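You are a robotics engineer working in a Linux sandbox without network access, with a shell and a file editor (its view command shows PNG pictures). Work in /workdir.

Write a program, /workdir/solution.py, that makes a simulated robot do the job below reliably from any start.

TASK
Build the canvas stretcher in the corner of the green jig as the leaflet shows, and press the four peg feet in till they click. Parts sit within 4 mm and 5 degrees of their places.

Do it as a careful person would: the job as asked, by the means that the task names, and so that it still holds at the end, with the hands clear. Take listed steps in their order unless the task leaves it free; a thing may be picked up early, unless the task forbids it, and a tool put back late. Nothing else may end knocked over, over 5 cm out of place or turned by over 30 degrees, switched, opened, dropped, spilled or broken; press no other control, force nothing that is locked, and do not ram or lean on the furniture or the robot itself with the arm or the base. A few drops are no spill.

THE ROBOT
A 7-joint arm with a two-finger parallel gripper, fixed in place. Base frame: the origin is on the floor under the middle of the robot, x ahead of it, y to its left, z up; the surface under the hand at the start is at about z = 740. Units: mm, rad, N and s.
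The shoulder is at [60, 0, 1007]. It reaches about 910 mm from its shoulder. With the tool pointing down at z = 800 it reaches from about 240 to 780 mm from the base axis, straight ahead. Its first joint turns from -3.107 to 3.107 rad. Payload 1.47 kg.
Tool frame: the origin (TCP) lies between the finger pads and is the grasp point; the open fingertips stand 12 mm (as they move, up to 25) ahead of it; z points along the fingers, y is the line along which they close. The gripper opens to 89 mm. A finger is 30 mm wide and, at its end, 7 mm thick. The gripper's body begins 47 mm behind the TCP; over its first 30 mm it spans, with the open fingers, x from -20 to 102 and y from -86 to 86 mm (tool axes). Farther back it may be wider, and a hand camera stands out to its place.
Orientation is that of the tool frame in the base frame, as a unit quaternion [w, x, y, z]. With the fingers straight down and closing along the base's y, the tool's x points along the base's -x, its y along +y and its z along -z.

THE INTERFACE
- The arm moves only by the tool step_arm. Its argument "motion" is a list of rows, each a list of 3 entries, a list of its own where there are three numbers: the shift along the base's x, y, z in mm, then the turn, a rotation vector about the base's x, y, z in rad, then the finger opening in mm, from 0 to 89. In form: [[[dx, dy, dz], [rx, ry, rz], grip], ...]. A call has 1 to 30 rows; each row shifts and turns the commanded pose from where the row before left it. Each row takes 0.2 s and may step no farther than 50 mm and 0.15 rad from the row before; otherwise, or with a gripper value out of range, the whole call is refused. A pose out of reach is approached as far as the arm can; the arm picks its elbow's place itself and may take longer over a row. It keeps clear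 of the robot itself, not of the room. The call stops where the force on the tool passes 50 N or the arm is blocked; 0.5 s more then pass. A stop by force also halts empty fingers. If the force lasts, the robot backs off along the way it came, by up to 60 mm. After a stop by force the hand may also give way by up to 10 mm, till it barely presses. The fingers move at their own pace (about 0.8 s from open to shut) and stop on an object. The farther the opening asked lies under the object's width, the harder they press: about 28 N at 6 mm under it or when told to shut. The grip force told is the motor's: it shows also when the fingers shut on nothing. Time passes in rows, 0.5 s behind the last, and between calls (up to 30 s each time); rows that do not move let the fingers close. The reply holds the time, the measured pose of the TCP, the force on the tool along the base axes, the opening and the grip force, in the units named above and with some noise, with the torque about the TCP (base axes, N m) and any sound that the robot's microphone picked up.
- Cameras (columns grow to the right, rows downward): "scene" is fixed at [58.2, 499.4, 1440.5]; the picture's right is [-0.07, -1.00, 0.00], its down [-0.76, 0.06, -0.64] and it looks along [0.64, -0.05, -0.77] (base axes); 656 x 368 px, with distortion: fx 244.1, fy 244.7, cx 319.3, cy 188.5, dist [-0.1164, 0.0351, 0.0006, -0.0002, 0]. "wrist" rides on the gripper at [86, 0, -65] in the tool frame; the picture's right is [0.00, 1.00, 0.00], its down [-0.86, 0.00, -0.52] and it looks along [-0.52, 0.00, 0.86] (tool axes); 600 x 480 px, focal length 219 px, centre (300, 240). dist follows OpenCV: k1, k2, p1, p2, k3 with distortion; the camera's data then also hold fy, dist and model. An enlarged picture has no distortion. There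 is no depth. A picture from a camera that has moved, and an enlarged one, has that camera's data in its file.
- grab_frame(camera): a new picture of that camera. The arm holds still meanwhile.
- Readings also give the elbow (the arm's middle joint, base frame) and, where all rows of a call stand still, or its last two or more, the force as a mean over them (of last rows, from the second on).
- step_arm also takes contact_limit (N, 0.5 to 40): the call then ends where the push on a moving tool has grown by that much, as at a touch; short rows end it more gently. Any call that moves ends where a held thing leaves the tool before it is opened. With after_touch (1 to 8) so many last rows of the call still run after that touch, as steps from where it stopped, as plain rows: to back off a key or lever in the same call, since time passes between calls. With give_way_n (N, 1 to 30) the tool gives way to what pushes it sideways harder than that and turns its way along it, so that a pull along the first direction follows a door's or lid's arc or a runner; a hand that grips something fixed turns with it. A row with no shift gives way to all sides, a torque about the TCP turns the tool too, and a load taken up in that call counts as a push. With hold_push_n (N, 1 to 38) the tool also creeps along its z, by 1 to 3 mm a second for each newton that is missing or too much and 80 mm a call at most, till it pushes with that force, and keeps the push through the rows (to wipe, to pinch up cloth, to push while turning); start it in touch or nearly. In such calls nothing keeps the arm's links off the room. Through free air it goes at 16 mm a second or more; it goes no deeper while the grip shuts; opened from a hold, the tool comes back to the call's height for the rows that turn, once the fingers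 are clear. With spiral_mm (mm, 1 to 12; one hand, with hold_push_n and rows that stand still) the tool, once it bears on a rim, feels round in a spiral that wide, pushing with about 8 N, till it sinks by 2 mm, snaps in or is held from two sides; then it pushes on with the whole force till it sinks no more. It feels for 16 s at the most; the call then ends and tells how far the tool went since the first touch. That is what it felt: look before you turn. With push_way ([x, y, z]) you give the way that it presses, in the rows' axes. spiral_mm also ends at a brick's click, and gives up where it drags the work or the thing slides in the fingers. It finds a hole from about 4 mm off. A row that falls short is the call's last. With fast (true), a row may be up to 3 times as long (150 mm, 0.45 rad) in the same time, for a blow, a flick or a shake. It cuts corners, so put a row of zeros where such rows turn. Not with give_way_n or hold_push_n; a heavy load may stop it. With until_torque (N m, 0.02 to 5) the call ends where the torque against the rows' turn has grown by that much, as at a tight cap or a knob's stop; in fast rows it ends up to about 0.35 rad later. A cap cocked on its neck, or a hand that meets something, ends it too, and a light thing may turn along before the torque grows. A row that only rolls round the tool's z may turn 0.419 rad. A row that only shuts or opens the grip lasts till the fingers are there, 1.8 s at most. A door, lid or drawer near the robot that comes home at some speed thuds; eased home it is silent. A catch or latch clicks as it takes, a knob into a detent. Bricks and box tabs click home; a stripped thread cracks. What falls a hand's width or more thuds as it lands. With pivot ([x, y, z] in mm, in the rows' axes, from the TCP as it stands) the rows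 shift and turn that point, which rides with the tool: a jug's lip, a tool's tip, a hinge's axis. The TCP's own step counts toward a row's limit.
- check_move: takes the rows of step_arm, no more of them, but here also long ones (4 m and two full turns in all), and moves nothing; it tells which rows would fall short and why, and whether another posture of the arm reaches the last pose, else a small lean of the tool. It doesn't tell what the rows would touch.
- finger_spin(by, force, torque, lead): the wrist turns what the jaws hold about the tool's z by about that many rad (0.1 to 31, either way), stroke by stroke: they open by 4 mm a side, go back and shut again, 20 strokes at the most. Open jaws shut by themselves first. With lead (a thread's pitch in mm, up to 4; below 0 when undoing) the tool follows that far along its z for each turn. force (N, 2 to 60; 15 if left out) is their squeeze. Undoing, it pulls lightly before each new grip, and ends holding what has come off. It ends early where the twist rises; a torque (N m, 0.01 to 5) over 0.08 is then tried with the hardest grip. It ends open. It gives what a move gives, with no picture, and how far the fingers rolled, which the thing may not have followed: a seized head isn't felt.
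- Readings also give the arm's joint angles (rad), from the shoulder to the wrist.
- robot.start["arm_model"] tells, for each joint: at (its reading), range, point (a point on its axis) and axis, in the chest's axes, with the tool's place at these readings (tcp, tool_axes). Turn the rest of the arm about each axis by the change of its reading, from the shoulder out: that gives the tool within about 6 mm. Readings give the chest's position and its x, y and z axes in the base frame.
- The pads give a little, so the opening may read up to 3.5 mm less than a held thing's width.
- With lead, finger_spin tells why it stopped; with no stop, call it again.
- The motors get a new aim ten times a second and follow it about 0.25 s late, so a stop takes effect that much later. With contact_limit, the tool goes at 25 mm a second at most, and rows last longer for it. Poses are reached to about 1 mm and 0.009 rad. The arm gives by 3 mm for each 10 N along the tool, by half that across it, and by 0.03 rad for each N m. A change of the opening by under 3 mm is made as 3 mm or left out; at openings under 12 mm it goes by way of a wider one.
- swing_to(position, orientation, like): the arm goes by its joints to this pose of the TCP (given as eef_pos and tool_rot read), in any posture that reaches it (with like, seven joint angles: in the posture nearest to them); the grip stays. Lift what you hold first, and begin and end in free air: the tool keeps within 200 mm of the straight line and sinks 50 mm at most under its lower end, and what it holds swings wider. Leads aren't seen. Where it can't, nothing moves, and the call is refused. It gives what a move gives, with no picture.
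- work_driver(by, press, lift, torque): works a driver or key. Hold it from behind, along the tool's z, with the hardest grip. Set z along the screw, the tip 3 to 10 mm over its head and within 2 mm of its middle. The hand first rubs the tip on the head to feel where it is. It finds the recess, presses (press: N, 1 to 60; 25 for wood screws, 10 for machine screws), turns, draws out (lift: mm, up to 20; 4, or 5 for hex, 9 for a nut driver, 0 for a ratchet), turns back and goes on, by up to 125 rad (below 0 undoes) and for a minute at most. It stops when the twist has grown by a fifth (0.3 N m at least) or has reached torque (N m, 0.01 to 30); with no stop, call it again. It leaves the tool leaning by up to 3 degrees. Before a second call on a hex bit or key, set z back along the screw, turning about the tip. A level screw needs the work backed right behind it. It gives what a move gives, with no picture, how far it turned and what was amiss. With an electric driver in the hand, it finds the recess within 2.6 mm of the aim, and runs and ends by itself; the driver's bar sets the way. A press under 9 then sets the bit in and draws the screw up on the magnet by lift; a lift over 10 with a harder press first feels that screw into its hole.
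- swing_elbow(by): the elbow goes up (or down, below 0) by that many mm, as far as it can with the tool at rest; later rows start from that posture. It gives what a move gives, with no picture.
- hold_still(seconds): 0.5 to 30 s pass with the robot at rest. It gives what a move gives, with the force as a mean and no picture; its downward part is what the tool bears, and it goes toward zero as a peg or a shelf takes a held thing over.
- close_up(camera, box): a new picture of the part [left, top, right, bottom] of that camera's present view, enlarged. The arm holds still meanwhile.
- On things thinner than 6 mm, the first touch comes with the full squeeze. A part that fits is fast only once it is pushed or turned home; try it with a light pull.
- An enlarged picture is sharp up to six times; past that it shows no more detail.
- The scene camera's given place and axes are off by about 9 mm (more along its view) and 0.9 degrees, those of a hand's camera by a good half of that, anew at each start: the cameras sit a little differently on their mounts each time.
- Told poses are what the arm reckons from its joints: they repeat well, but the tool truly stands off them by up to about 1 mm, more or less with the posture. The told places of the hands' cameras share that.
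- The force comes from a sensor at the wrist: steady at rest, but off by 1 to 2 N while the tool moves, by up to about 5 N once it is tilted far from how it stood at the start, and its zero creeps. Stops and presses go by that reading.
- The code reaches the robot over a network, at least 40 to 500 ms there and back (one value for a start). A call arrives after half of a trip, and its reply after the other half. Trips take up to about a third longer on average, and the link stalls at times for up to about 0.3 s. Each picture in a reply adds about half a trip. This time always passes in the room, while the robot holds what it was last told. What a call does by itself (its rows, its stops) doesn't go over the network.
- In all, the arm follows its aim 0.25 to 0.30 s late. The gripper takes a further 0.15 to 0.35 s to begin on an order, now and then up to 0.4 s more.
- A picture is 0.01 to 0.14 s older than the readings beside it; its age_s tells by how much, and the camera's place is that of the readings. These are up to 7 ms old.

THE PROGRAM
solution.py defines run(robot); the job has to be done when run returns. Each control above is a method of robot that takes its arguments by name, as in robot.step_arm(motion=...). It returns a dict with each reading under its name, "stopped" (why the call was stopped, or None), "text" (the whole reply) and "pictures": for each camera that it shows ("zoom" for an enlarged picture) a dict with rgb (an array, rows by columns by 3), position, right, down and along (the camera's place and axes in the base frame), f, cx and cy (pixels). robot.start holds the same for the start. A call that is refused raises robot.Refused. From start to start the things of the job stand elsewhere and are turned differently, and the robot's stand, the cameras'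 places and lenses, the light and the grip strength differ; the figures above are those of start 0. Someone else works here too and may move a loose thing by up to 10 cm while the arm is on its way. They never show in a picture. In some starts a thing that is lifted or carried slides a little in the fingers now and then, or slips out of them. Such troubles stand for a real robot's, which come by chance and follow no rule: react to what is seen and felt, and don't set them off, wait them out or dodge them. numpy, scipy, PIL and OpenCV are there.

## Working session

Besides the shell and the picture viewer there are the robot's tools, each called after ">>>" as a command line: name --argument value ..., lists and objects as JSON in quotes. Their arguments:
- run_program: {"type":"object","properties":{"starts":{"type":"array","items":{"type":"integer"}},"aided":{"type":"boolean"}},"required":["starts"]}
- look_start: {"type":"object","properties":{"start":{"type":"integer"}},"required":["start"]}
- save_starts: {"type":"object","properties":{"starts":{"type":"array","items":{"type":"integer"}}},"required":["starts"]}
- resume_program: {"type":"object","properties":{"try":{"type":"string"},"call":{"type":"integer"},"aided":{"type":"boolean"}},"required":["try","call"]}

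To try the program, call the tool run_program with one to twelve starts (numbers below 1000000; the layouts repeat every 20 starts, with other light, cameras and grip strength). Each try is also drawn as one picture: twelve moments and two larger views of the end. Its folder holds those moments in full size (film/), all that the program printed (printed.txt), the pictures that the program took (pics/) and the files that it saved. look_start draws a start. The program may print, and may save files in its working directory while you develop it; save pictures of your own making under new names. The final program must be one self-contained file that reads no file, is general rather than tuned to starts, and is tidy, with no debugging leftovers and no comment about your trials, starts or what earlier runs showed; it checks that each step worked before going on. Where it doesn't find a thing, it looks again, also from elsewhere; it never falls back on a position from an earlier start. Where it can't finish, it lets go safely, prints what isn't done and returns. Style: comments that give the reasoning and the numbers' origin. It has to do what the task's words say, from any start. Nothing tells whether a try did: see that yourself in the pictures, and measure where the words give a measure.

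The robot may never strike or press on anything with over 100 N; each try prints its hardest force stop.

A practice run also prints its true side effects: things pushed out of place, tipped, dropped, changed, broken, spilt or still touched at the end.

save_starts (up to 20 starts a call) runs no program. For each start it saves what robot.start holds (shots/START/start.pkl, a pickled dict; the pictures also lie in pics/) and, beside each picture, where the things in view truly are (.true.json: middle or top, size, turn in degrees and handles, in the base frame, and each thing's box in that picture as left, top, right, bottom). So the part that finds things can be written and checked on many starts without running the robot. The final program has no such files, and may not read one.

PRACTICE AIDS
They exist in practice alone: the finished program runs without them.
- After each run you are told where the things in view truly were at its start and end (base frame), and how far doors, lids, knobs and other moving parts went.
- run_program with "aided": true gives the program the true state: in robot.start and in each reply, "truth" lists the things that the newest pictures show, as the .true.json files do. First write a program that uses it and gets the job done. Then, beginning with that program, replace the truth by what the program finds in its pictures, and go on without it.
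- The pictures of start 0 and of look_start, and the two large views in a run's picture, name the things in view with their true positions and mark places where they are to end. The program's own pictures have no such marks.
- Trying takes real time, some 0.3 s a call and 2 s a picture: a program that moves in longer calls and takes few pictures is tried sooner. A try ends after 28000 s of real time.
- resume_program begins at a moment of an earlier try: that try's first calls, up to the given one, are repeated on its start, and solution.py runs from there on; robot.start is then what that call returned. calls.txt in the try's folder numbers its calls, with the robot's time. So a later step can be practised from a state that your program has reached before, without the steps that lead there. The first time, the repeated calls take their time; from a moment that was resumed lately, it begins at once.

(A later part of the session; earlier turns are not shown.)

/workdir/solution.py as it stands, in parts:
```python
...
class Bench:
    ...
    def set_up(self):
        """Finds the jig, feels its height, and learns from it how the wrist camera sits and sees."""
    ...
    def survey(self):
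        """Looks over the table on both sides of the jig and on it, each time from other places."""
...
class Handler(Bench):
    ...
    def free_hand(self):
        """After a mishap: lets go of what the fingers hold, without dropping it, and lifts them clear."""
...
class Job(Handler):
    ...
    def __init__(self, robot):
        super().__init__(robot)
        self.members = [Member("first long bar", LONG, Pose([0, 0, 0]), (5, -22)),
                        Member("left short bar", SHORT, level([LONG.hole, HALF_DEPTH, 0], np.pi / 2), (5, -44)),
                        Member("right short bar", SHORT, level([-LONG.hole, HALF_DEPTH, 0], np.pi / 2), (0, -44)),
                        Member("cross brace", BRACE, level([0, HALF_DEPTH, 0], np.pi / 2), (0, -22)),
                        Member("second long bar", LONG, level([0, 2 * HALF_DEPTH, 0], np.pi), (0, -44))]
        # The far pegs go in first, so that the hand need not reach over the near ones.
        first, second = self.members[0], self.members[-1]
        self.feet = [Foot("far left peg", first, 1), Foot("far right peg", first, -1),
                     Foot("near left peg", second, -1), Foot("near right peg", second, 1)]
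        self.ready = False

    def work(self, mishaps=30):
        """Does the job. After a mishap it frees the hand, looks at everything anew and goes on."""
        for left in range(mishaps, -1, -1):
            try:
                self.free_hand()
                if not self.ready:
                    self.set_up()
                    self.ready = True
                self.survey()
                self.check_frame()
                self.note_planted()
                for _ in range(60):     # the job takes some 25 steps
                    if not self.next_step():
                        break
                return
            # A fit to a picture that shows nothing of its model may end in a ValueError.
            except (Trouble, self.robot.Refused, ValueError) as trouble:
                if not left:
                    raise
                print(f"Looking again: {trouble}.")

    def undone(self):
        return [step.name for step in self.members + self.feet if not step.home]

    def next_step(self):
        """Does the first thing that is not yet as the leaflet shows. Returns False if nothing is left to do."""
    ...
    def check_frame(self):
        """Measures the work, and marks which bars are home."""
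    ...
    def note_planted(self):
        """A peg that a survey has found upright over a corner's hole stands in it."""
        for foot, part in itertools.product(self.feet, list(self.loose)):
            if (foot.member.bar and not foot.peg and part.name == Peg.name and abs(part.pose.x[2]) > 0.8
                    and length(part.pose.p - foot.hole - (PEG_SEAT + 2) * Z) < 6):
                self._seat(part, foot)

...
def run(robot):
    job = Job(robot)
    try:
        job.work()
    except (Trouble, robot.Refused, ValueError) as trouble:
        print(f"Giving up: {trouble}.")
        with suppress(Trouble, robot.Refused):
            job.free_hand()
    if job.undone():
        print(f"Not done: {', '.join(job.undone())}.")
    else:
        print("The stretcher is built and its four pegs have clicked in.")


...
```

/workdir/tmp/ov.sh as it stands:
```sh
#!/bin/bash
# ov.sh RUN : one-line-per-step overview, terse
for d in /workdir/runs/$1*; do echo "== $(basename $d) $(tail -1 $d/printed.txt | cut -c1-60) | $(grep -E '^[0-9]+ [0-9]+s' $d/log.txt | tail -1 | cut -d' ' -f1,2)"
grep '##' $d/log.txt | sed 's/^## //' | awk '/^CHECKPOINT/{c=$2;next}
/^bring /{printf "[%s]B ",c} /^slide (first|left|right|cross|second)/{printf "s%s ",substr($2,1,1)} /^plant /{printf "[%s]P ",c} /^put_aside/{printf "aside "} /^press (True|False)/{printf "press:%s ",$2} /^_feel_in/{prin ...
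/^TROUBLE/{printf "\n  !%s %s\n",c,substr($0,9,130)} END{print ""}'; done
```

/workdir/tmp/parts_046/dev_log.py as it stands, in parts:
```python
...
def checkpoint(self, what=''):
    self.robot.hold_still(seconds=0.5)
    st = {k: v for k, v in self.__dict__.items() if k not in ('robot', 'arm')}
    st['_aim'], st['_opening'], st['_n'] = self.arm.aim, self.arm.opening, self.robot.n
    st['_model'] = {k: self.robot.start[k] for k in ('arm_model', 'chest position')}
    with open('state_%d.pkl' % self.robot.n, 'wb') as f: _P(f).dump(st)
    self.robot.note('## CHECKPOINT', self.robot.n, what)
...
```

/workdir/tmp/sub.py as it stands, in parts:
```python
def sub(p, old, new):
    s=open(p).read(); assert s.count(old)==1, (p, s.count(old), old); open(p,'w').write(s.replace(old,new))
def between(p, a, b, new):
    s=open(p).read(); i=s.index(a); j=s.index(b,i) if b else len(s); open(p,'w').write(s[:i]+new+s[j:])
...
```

View /workdir/tmp/a.png

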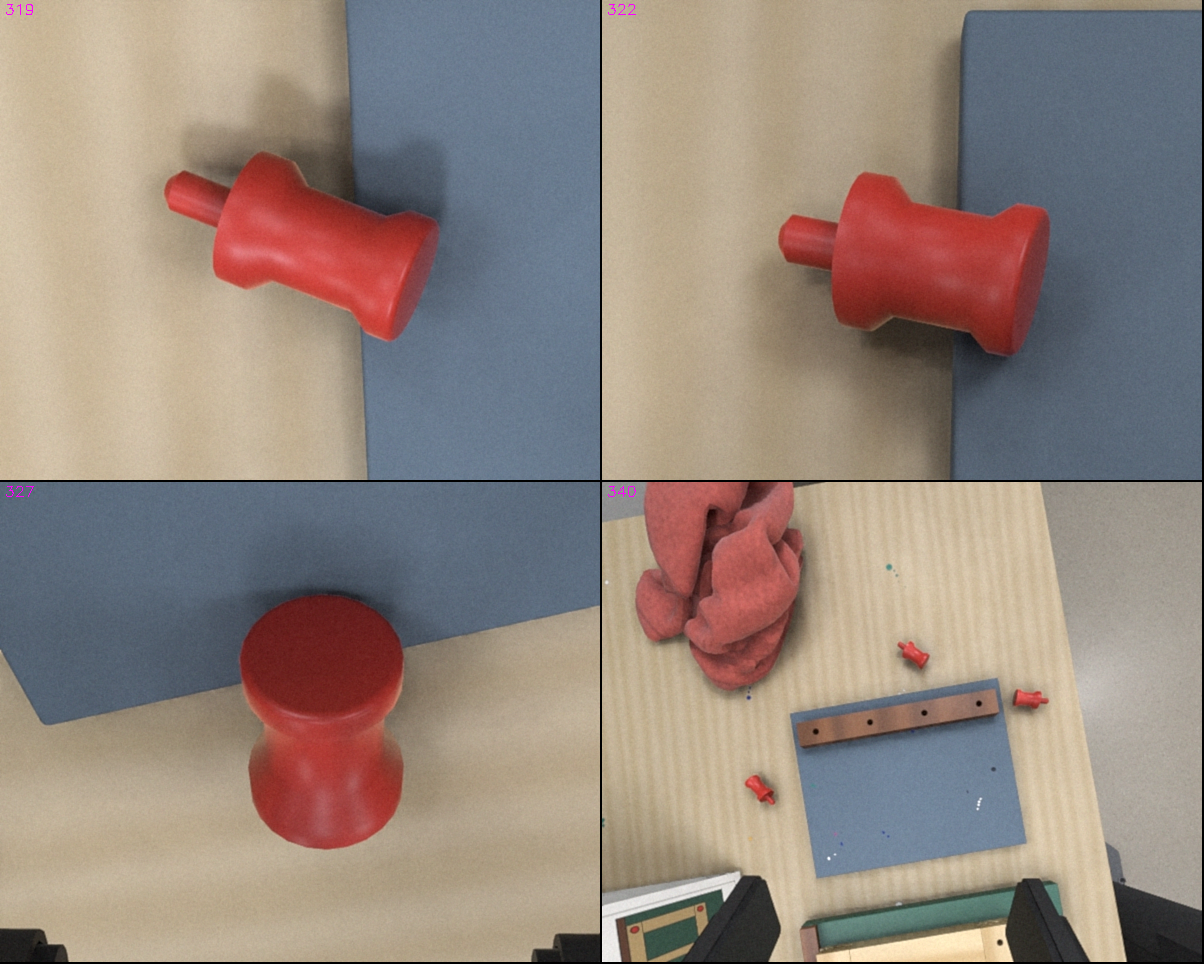

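```bash
cd /workdir && cat parts/1_geom.py parts/3_things.py parts/4_x_pegs.py
```

```text
"""Build the canvas stretcher in the corner of the green jig and press its four peg feet in.

The leaflet's order is kept: a long bar into the corner, the two short bars, the cross brace,
the second long bar, the pegs. Every part is found with the wrist camera by fitting a model of
it to the pictures, is looked at again just before it is gripped, and is measured once it has
been let go. Units are mm, rad and N.
"""
import itertools
from contextlib import suppress
from functools import partial

import cv2
import numpy as np
from scipy.ndimage import gaussian_filter1d, map_coordinates, minimum_filter1d, uniform_filter1d
from scipy.optimize import least_squares
from scipy.spatial.transform import Rotation

DEG = np.pi / 180
X, Y, Z = np.eye(3)


class Trouble(Exception):
    """A step did not work; the text says what was amiss."""


class NoWay(Trouble):
    """The arm found no way to where it was to go."""


# ---------------------------------------------------------------------------------------------
# Poses and boxes
# ---------------------------------------------------------------------------------------------

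def rot(turn):
    return cv2.Rodrigues(np.asarray(turn, float))[0]


def turn_between(start, end):
    """The rotation vector, in the base's axes, that takes one orientation to another."""
    return Rotation.from_matrix(end @ start.T).as_rotvec()


def length(vector):
    return float(np.linalg.norm(vector))


def unit(vectors):
    return vectors / np.maximum(np.linalg.norm(vectors, axis=-1, keepdims=True), 1e-9)


def wrap(angle):
    return (angle + np.pi) % (2 * np.pi) - np.pi


def bearing(vector):
    return float(np.arctan2(vector[1], vector[0]))


class Pose:
    """A frame: its origin p and its axes, the columns of R. Called on points, it maps them out."""

    def __init__(self, p, R=np.eye(3)):
        self.p, self.R = np.array(p, float), np.array(R, float)
        self.x, self.y, self.z = self.R.T

    def __call__(self, points):
        return np.asarray(points, float) @ self.R.T + self.p

    def __matmul__(self, other):
        return Pose(self(other.p), self.R @ other.R)

    def local(self, points):
        return (np.asarray(points, float) - self.p) @ self.R

    def inverse(self):
        return Pose(-self.p @ self.R, self.R.T)

    def moved(self, shift, turn=(0, 0, 0)):
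        """Shifted, and turned about its own origin, along the base's axes."""
        return Pose(self.p + shift, rot(turn) @ self.R)

    def at_height(self, z):
        return Pose([self.p[0], self.p[1], z], self.R)

    def towards(self, other, share):
        return self.moved(share * (other.p - self.p), share * turn_between(self.R, other.R))


def level(p, yaw=0.0):
    return Pose(p, rot(yaw * Z))


def along_axis(p, axis):
    """A frame whose x is the given axis and whose y is level."""
    x = unit(np.asarray(axis, float))
    y = unit(np.cross(Z, x)) if abs(x[2]) < 0.9999 else Y
    return Pose(p, np.column_stack([x, y, np.cross(x, y)]))


def boxes(pose, spans):
    """Boxes from spans (x0, x1, y0, y1, z0, z1) in a frame: rows of middle, 3 axes, half sizes."""
    spans = np.array(spans, float).reshape(-1, 3, 2)
    result = np.empty((len(spans), 5, 3))
    result[:, 0] = pose(spans.mean(2))
    result[:, 1:4] = pose.R.T
    result[:, 4] = np.abs(spans[:, :, 1] - spans[:, :, 0]) / 2
    return result


def joined(box_sets):
    return np.concatenate([np.empty((0, 5, 3)), *box_sets])


def corners(box_set):
    signs = np.array(list(itertools.product((-1, 1), repeat=3)))
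    return (box_set[:, None, 0] + (signs * box_set[:, None, 4]) @ box_set[:, 1:4]).reshape(-1, 3)


def gap(first, second, most=60.0):
    """The least gap between two sets of boxes by separating axes; below 0 where they overlap."""
    apart = first[:, None, 0] - second[None, :, 0]
    outside = np.abs(np.einsum("nmk,mak->nma", apart, second[:, 1:4])) - second[:, 4]
    i, j = np.nonzero(outside.max(2) - np.linalg.norm(first[:, 4], axis=1)[:, None] < most)
    if not len(i):
        return most
    a, b = first[i], second[j]
    across = np.cross(a[:, 1:4, None], b[:, None, 1:4]).reshape(-1, 9, 3)
    across[np.linalg.norm(across, axis=2) < 1e-4] = Z
    axes = np.concatenate([a[:, 1:4], b[:, 1:4], unit(across)], axis=1)
    free = np.abs(axes @ apart[i, j][:, :, None])
    for box in (a, b):
        free -= np.abs(axes @ box[:, 1:4].transpose(0, 2, 1)) @ box[:, 4, :, None]
    return min(most, float(free.max(1).min()))


def blocked(eye, points, box_set, grow=0.0):
    """Which points cannot be seen from the eye because a box is in the way."""
    hidden = np.zeros(len(points), bool)
    for box in box_set:
        start = box[1:4] @ (eye - box[0])
        way = (points - eye) @ box[1:4].T
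        way[np.abs(way) < 1e-9] = 1e-9
        one, other = (-box[4] - grow - start) / way, (box[4] + grow - start) / way
        enter, leave = np.minimum(one, other).max(1), np.maximum(one, other).min(1)
        hidden |= (enter < leave) & (enter < 1) & (leave > 0)
    return hidden


def inside(points, box_set):
    offsets = np.einsum("nmk,mak->nma", points[:, None] - box_set[None, :, 0], box_set[:, 1:4])
    return (np.abs(offsets) < box_set[:, 4]).all(2).any(1)


# ---------------------------------------------------------------------------------------------
# The things of the job. Sizes were measured in enlarged, rectified pictures.
# ---------------------------------------------------------------------------------------------

TABLE_GUESS = 740.0     # as specified; a touch on the jig tells the true height

# The jig's frame lies in the middle of its plate's top: x along the long fence, away from the
# corner, and y towards the long fence. "Left" is the short fence's side, "far" the long fence's.
PLATE, FENCE = 20.0, 8.0
JIG_PLATE = (-150, 150, -140, 140, -PLATE, 0)
JIG_FENCES = [(-150, 150, 122, 140, 0, FENCE), (-150, -132, 41, 122, 0, FENCE)]
BOARD, RACK = 6.0, 19.0     # tops of the blue boards and of the brown peg rack, over the table
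RACK_WIDTH = 26.0
LEAFLET_WIDTH, LEAFLET_HEIGHT, LEAFLET_LEAN = 420.0, 297.0, 27 * DEG     # an A3 sheet on a stand

JIG_COLOUR = np.array([85.0, 120.0, 103.0])     # the plate's red, green and blue under a plain light

# Colour weights that fall from inside to outside across each sort of edge.
WOOD_EDGE, GREEN_EDGE = np.array([0.9, 0.3, -0.2]), np.array([-1.0, 1.0, 0.0])
FENCE_ON_TABLE = np.array([0.2, -1.0, -0.2])


class Edges:
    """Points on the edges of a model, each with the way along its edge and the way out."""

    def __init__(self, *rows):
        self.rows = np.concatenate(rows)
        self.points, self.along, self.out, self.colour = self.rows[:, :12].reshape(-1, 4, 3).transpose(1, 0, 2)
        self.group = self.rows[:, 12].astype(int)

    def only(self, keep):
        return Edges(self.rows[keep])


def edge(start, end, out, colour, group, spacing=4.0):
    """Rows for Edges along a line. The last 2 mm are left out: corners are blurred round."""
    start, end = np.array(start, float), np.array(end, float)
    along = unit(end - start)
    places = np.linspace(2, length(end - start) - 2, max(int(length(end - start) / spacing), 4))
    return np.array([[*(start + place * along), *along, *out, *colour, group] for place in places])


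def rim(middle, radius, group):
    """Rows for Edges round a hole in a face that looks along z."""
    ways = [rot(angle * Z) @ X for angle in np.arange(0, 360, 20) * DEG]
    return np.array([[*(middle + radius * way), *np.cross(Z, way), *-way, *WOOD_EDGE, group] for way in ways])


def jig_edges(inset=0.6):
    """The jig's top edges that stand out against the table. They are rounded, so they look set in."""
    x, y, plate, fence = JIG_PLATE[1] - inset, JIG_PLATE[3] - inset, -inset, FENCE - inset
    return Edges(edge((-x, -y, plate), (x, -y, plate), -Y, GREEN_EDGE, 0, 6),
                 edge((x, -y, plate), (x, 115, plate), X, GREEN_EDGE, 1, 6),
                 edge((-x, -y, plate), (-x, 33, plate), -X, GREEN_EDGE, 2, 6),
                 edge((-x, y, fence), (x, y, fence), Y, FENCE_ON_TABLE, 3, 6),
                 edge((-x, 41, fence), (-x, y, fence), -X, FENCE_ON_TABLE, 4, 6))


JIG_EDGES = jig_edges()

THICK, HOLE_RADIUS = 18.0, 3.35


class BarKind:
    """A sort of bar. Its frame: x along it, y across it, z out of its broad face."""

    def __init__(self, name, overall, body, width, hole=None):
        self.name, self.width, self.hole = name, width, hole
        self.half, self.half_body = overall / 2, body / 2
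        self.spans = [(-self.half_body, self.half_body, -width / 2, width / 2, -THICK / 2, THICK / 2)]
        if body < overall:      # the tenons are a third as thick as the bar
            self.spans.append((-self.half, self.half, -width / 2, width / 2, -3, 3))
        self.hole_height = self.spans[-1][5]
        self.flat, self.on_edge = self._edges(Y, Z), self._edges(Z, Y)

    def _edges(self, across, up):
        """The outline of the face that is up. Groups: 0 and 1 the sides, 2 and 3 the ends, 4 and 5 the holes."""
        body, tenon = np.array(self.spans[0][1::2]), np.array(self.spans[-1][1::2])
        rows = []
        for group, side in enumerate((-1, 1)):
            rim_of_body = body * (side * across + up)
            rows.append(edge(rim_of_body - body * X, rim_of_body + body * X, side * across, WOOD_EDGE, group))
            # Tenons taper over their last 5 mm, by 2 mm on each face.
            end = side * tenon * X + (tenon - 2 * (len(self.spans) - 1)) * up
            half_end = np.maximum(tenon - 1, 3) * across
            rows.append(edge(end - half_end, end + half_end, side * X, WOOD_EDGE, 2 + group, 2.5))
            if self.half - self.half_body > 20:
                rim_of_tenon = tenon * (side * across + up)
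                rows += [edge(rim_of_tenon + way * (self.half_body + 3) * X, rim_of_tenon + way * (self.half - 4) * X,
                              side * across, WOOD_EDGE, group) for way in (-1, 1)]
            if self.hole and up is Z:
                rows.append(rim(np.array([side * self.hole, 0, self.hole_height]), HOLE_RADIUS, 4 + group))
        return Edges(*rows)


LONG = BarKind("long bar", overall=254, body=254, width=34, hole=110)
SHORT = BarKind("short bar", overall=203, body=135.5, width=34, hole=85)
BRACE = BarKind("cross brace", overall=157, body=135.5, width=24)


class Bar:
    """A bar where it was last seen. Its z points up, or its y where it stands on its edge."""

    def __init__(self, kind, pose, on_edge=False):
        self.kind, self.pose, self.on_edge = kind, pose, on_edge
        self.name = kind.name
        self.edges = kind.on_edge if on_edge else kind.flat

    @property
    def up(self):
        return self.pose.y if self.on_edge else self.pose.z

    def boxes(self, pose=None):
        return boxes(pose or self.pose, self.kind.spans)

    def at_rest(self, pose):
        """Where it comes to lie when it is let go on a floor at a pose."""
        return level([*pose.p[:2], corners(self.boxes(pose))[:, 2].min() + THICK / 2], bearing(pose.x))

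    def take_pose(self, pose):
        """Takes a measured pose. A fit's roll is good to 5 degrees, so a smaller one is taken as none."""
        flat = along_axis(pose.p, pose.x).R @ rot(self.on_edge * np.pi / 2 * X)
        self.pose = Pose(pose.p, flat) if length(turn_between(flat, pose.R)) < 7 * DEG else pose


# A peg's frame: x from its head to its pin, the origin midway along its body. Rows: x, radius.
PEG_PROFILE = np.array([(-13.5, 8.4), (-12.9, 9.0), (-9.6, 9.0), (-6.4, 6.95), (5.7, 6.95), (9.0, 9.5), (13.5, 9.5),
                        (13.5, 2.95), (23.0, 2.95), (24.5, 1.6)])
PEG_HEAD, PEG_SEAT, PEG_POINT, PEG_RADIUS = -13.5, 13.5, 24.5, 9.5
PEG_SPANS = [(PEG_HEAD, PEG_SEAT, *(-PEG_RADIUS, PEG_RADIUS) * 2), (PEG_SEAT, PEG_POINT, -3, 3, -3, 3)]


def peg_arc(x, radius, degrees, colour, group):
    """Rows for Edges on a circle round a peg; the angles count from its z."""
    ways = [rot(angle * DEG * X) @ Z for angle in degrees]
    return np.array([[*(x * X + radius * way), *np.cross(X, way), *way, *colour, group] for way in ways])


# Between the pads a peg is seen from behind its head, with its z towards the camera. The head's
# rim is red; the flange lies in the pads' shade, so it is known by being darker than what is behind.
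HELD_PEG_EDGES = Edges(peg_arc(-13.1, 8.95, range(75, 286, 6), (1.0, -1.4, 0.0), 0),
                       peg_arc(PEG_SEAT, PEG_RADIUS, range(-48, 49, 4), (0.0, -1.0, 0.0), 1))


class Peg:
    """A peg foot where it was last seen."""

    name, up = "peg foot", Z

    def __init__(self, pose):
        self.pose = pose

    @property
    def on_head(self):
        return self.pose.x[2] > 0.8

    @property
    def slope(self):
        """The turn that takes it from lying level to how it lies."""
        return rot(-np.arcsin(np.clip(self.pose.x[2], -1, 1)) * Y)

    def at_rest(self, pose):
        """Where it comes to lie when it is let go on a floor at a pose."""
        return level([*pose.p[:2], corners(self.boxes(pose))[:, 2].min() + PEG_RADIUS], bearing(pose.x))

    def boxes(self, pose=None):
        return boxes(pose or self.pose, PEG_SPANS)

    def take_pose(self, pose):
        self.pose = pose


PART_COUNTS = {LONG.name: 2, SHORT.name: 2, BRACE.name: 1, Peg.name: 4}




# ----- pegs

def peg_distances(cell=0.1, span=40.0):
    """The distance to a peg's surface, below 0 inside it, as a function that looks it up in a table."""
    outline = np.vstack([PEG_PROFILE, PEG_PROFILE[::-1] * [1, -1]])
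    solid = np.zeros((int(2 * span / cell),) * 2, np.uint8)
    cv2.fillPoly(solid, [np.round((outline + span) / cell).astype(np.int32)], 1)
    table = cv2.distanceTransform(1 - solid, cv2.DIST_L2, 0) - cv2.distanceTransform(solid, cv2.DIST_L2, 0)
    table = cv2.GaussianBlur(table * cell, (0, 0), 1.5)

    def distance(along, radius):
        return map_coordinates(table, [(radius + span) / cell, (along + span) / cell], order=1, mode="nearest")

    return distance


PEG_DISTANCE = peg_distances()


def redder(rgb, ratio):
    """Where red is over so many times green: about 3 on a peg, 2 on red cloth, 1.1 on pale wood."""
    return rgb[..., 0] - ratio * rgb[..., 1] > 4


def peg_outline(shot, point, radius=34):
    """Rays along the outline of the red patch nearest to a point, where the hand does not cut it."""
    middle, reach = shot.project(point), radius * shot.scale(point)
    # The window is redrawn at 200 cells a side, whatever the picture's scale.
    grid = middle + reach * np.stack(np.meshgrid(*[np.linspace(-1, 1, 200)] * 2), -1)
    window = cv2.GaussianBlur(shot.sample(grid), (0, 0), 0.8)
    # A peg's rim is paler than its core, so the patch may grow by 2 mm into what is just reddish.
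    core = cv2.morphologyEx(redder(window, 2.25).astype(np.uint8), cv2.MORPH_OPEN, np.ones((4, 4), np.uint8))
    outlines = patches(redder(window, 1.42) & (cv2.distanceTransform(1 - core, cv2.DIST_L2, 3) < 6), 300)
    if not outlines:
        return np.empty((0, 3))
    cells = max(outlines, key=lambda outline: cv2.pointPolygonTest(outline, (100, 100), True))[::3]
    cells = cells[(cells > 0).all(1) & (cells < 199).all(1)]
    rays = shot.rays(grid[cells[:, 1], cells[:, 0]])
    return rays[shot.sees(shot.eye + rays * length(point - shot.eye), grow=1.0)]


def peg_misses(shot, rays, pose):
    """By how much each ray passes the peg; a ray of its outline just grazes it."""
    depths = (rays @ (pose([5, 0, 0]) - shot.eye))[:, None] + np.linspace(-19, 19, 39)
    local = pose.local(shot.eye + depths[..., None] * rays[:, None])
    return PEG_DISTANCE(local[..., 0], np.hypot(local[..., 1], local[..., 2])).min(1)


def fit_peg(shots, guesses, free=np.ones(5)):
    """The best fit of a peg to its outlines, and the share of these that it explains.

    free tells what may change: its place along x, y and z, its heading and its slope.
    """
    outlines = [(shot, rays) for shot in shots for rays in [peg_outline(shot, guesses[0]([3, 0, 0]))] if len(rays) > 15]
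    if not outlines:
        return 0.0, guesses[0]

    def posed(values, guess):
        values = values * free
        return along_axis(guess.p + values[:3], guess.x + (values[3] * guess.y + values[4] * guess.z) / 15)

    def misses(values, guess):
        pose = posed(values, guess)
        return np.concatenate([peg_misses(shot, rays, pose) for shot, rays in outlines] + [0.05 * values])

    fits = []
    for guess in guesses:
        for softness in (2.0, 0.4):
            best = least_squares(misses, np.zeros(5), args=(guess,), loss="cauchy", f_scale=softness,
                                 jac=lambda values, guess: slopes(misses, values, guess), max_nfev=12, xtol=1e-3)
            guess = posed(best.x, guess)
        fits.append((best.cost, guess))
    pose = min(fits, key=lambda fit: fit[0])[1]
    near = [np.abs(peg_misses(shot, rays, pose)) < 0.4 + 0.7 / shot.scale(pose.p) for shot, rays in outlines]
    return float(np.concatenate(near).mean()), pose


def slopes(function, values, *more, step=0.1):
    """The Jacobian by steps wide enough to bridge the cells of a table."""
    at = function(values, *more)
    return np.column_stack([(function(values + step * way, *more) - at) / step for way in np.eye(len(values))])


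def fit_loose_peg(shots, peg):
    """As fit_peg, from where a peg was seen; from afar its two ends may have been mistaken."""
    mark, pose = fit_peg(shots, [peg.pose, along_axis(peg.pose([5, 0, 0]), -peg.pose.x)])
    if mark < 0.8:      # it may have turned, or stand on its head
        mark, pose = fit_peg(shots, [pose] + [along_axis(peg.pose.p, way) for way in (peg.pose.y, -peg.pose.y, Z)])
    return mark, Peg(pose)


def fit_peg_at_height(shot, peg):
    """As fit_peg, from one picture: the peg's height and slope are kept."""
    mark, pose = fit_peg([shot], [peg.pose], free=np.array([1, 1, 0, 1, 0]))
    return mark, Peg(pose)


def fit_held_peg(shot, peg):
    """A peg between the pads and its mark. The size of its head tells how far off it is."""
    shot.hand = joined([])      # the edges are chosen to lie clear of the pads
    pose, shares = fit_edges([shot], HELD_PEG_EDGES, peg.pose, lambda _: shot.hand, reaches=(7, 4, 2, 1, 0.5))
    return min(shares.get(group, 0.0) for group in (0, 1)), Peg(pose)


def find_pegs(shots, frame, span):
    """The pegs that lie on a frame's plane within a span, each with its mark."""
    found, places = [], []
    for shot in shots:
        plan = Plan(shot, frame.moved(PEG_RADIUS * Z), span, 1.0)
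        red = redder(cv2.GaussianBlur(plan.rgb, (0, 0), 1), 2.25) & plan.seen
        # Seen from the side a peg's body covers 430 mm^2, and 250 from its end.
        for outline in patches(red, 120, opening=5, closing=3):
            patch, half = rectangle(plan.place(outline))
            if half.max() < 35 and all(length(patch.p - place) > 12 for place in places):
                places.append(patch.p)
                found.append(fit_loose_peg(shots, Peg(along_axis(patch.p, patch.x if half[0] > half[1] else patch.y))))
    return found
```

```bash
cd /workdir; ls tmp/*leaf* *leaf* 2>/dev/null; tmp/ov.sh 047 | cut -c1-190 | grep -v "no peg foot" | head -60
```

```text
== 047_start85 calls 645 | 645 1002s
[55]B sf sf [114]B sl sl [172]B sr sr [229]B sc sc sf sl sl sr sc [365]B ss ss [427]P in:True press:True [475]P in:True press:True [525]P aside [549]P in:True press:True [597]P in:True press
== 047_start86 calls 692 | 692 994s
[54]B sf sf [115]B sl sl [174]B sr sr [230]B sc sc [288]B ss ss [356]P aside [381]P in:True press:True [428]P aside [453]P 
  !453 in carry stopped in row 7: the held thing left the tool; the commanded pose is now the measured one
[495]P in:True press:True [541]P aside [566]P in:True press:True [609]P 
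  !609 in pick_up the peg foot is not where it was
[638]P in:True press:True 
== 047_start87 calls 1117 | 1117 1557s
[53]B sf [97]B sl sl [156]B sr sr [214]B sc sc [272]B ss [316]P 
  !316 in pick_up the fingers did not close on the peg foot
[356]P aside [381]P in:True press:True [423]P in:True press:True [469]P in:True press:True [516]P 
[537]P 
[558]P 
[578]P 
[599]P 
[620]P 
[640]P 
[661]P 
[682]P 
[702]P 
[723]P 
[744]P 
[764]P 
[785]P 
[806]P 
[826]P 
[847]P 
[868]P 
[888]P 
[909]P 
[930]P 
[950]P 
[971]P 
[992]P 
[1012]P 
[1033]P 
[1054]P 
[1074]P 
[1095]P 
[1116]P 

== 047_start88 calls 593 | 593 1065s
[54]B sf [98]B sl sl [155]B sr sr [211]B sc sc sc [284]B ss [330]P aside [354]P in:True press:True [403]P in:True press:True [451]P aside [476]P in:True press:True [518]P aside [542]P in:Tru
== 047_start89 calls 576 | 576 880s
[52]B sf [97]B sl sl [154]B sr sr [212]B 
  !212 in carry stopped in row 11: the held thing left the tool; the commanded pose is now the measured one
[247]B sc sc [307]B ss [350]P aside [375]P in:True press:True ss [436]P in:True press:True [485]P in:True press:True [530]P in:True press:True 
== 047_start90 calls 712 | 712 1096s
[55]B sf [100]B sl sl sl [174]B 
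  !174 in carry stopped in row 10: the held thing left the tool; the commanded pose is now the measured one
[211]B 
  !211 in carry stopped in row 12: the held thing left the tool; the commanded pose is now the measured one
[244]B sr sr [302]B sc sc [361]B ss [405]P in:True press:True [456]P aside [480]P in:True press:True [526]P aside [553]P in:True press:True [601]P aside [625]P aside [649]P in:True press:Tru
== 047_start91 calls 557 | 557 1031s
[52]B sf [99]B 
  !99 in pick_up the short bar is not where it was
[129]B sl sl [186]B sr sr [243]B sc sc [302]B ss [346]P in:True press:True [394]P aside [420]P in:True press:True [469]P in:True press:True [514]P in:True press:True 
== 047_start92 calls 674 | 674 1167s
[53]B 
```

```bash
cd /workdir && cat > tmp/e4.py <<'EOF'
from sub import *
between(J, '    def work(self', '    def undone(self):', '''    def work(self):
        """Does the job. After a mishap it frees the hand, looks at everything anew and goes on."""
        troubles = []
        while True:
            try:
                self.free_hand()
                if not self.ready:
                    self.set_up()
                    self.ready = True
                self.survey()
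                self.check_frame()
                self.note_planted()
                for _ in range(60):     # the job takes some 25 steps
                    if not self.next_step():
                        break
                return
            except self.mishaps as trouble:
                troubles.append(str(trouble))
                # The surveys go round three sets of places. What outlasts three such rounds will not mend.
                if troubles[-9:] == 9 * troubles[-1:] or len(troubles) > 30:
                    raise
                print(f"Looking again: {trouble}.")

''')
sub(J, '''        self.ready = False

''', '''        self.ready = False
        # A fit to a picture that shows nothing of its model may end in an error of scipy or OpenCV.
        self.mishaps = (Trouble, robot.Refused, ValueError, cv2.error)

''')
sub(J, '''    except (Trouble, robot.Refused, ValueError) as trouble:
        print(f"Giving up: {trouble}.")
        with suppress(Trouble, robot.Refused):
''', '''    except job.mishaps as trouble:
        print(f"Giving up: {trouble}.")
        with suppress(*job.mishaps):
''')
sub('/workdir/parts/dev_log.py', "if k not in ('robot', 'arm')}", "if k not in ('robot', 'arm', 'mishaps')}")
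EOF
cd tmp && python3 e4.py && cd .. && ./build.sh && python3 lint.py u; awk 'length>120' solution.py; wc -l solution.py; grep -n "open(\|pickle\|truth\|import \|print(" solution.py; grep -n -i "start [0-9]\|trial\b.*#\|#.*\(earlier\|run \|runs\|tried\|practice\)" solution.py; sed -n '/^def run/,$p' solution.py; cp solution.py tmp/final_048.py; rm -rf tmp/parts_048; cp -r parts tmp/parts_048
```

```text
unused ['run'] [] []
2199 solution.py
8:import itertools
9:from contextlib import suppress
10:from functools import partial
12:import cv2
13:import numpy as np
14:from scipy.ndimage import gaussian_filter1d, map_coordinates, minimum_filter1d, uniform_filter1d
15:from scipy.optimize import least_squares
16:from scipy.spatial.transform import Rotation
1926:                print(f"Looking again: {trouble}.")
2193:        print(f"Giving up: {trouble}.")
2197:        print(f"Not done: {', '.join(job.undone())}.")
2199:        print("The stretcher is built and its four pegs have clicked in.")
1076:    half = half + plan.cell      # the outline runs through cells that lie well inside
def run(robot):
    job = Job(robot)
    try:
        job.work()
    except job.mishaps as trouble:
        print(f"Giving up: {trouble}.")
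        with suppress(*job.mishaps):
            job.free_hand()
    if job.undone():
        print(f"Not done: {', '.join(job.undone())}.")
    else:
        print("The stretcher is built and its four pegs have clicked in.")
```

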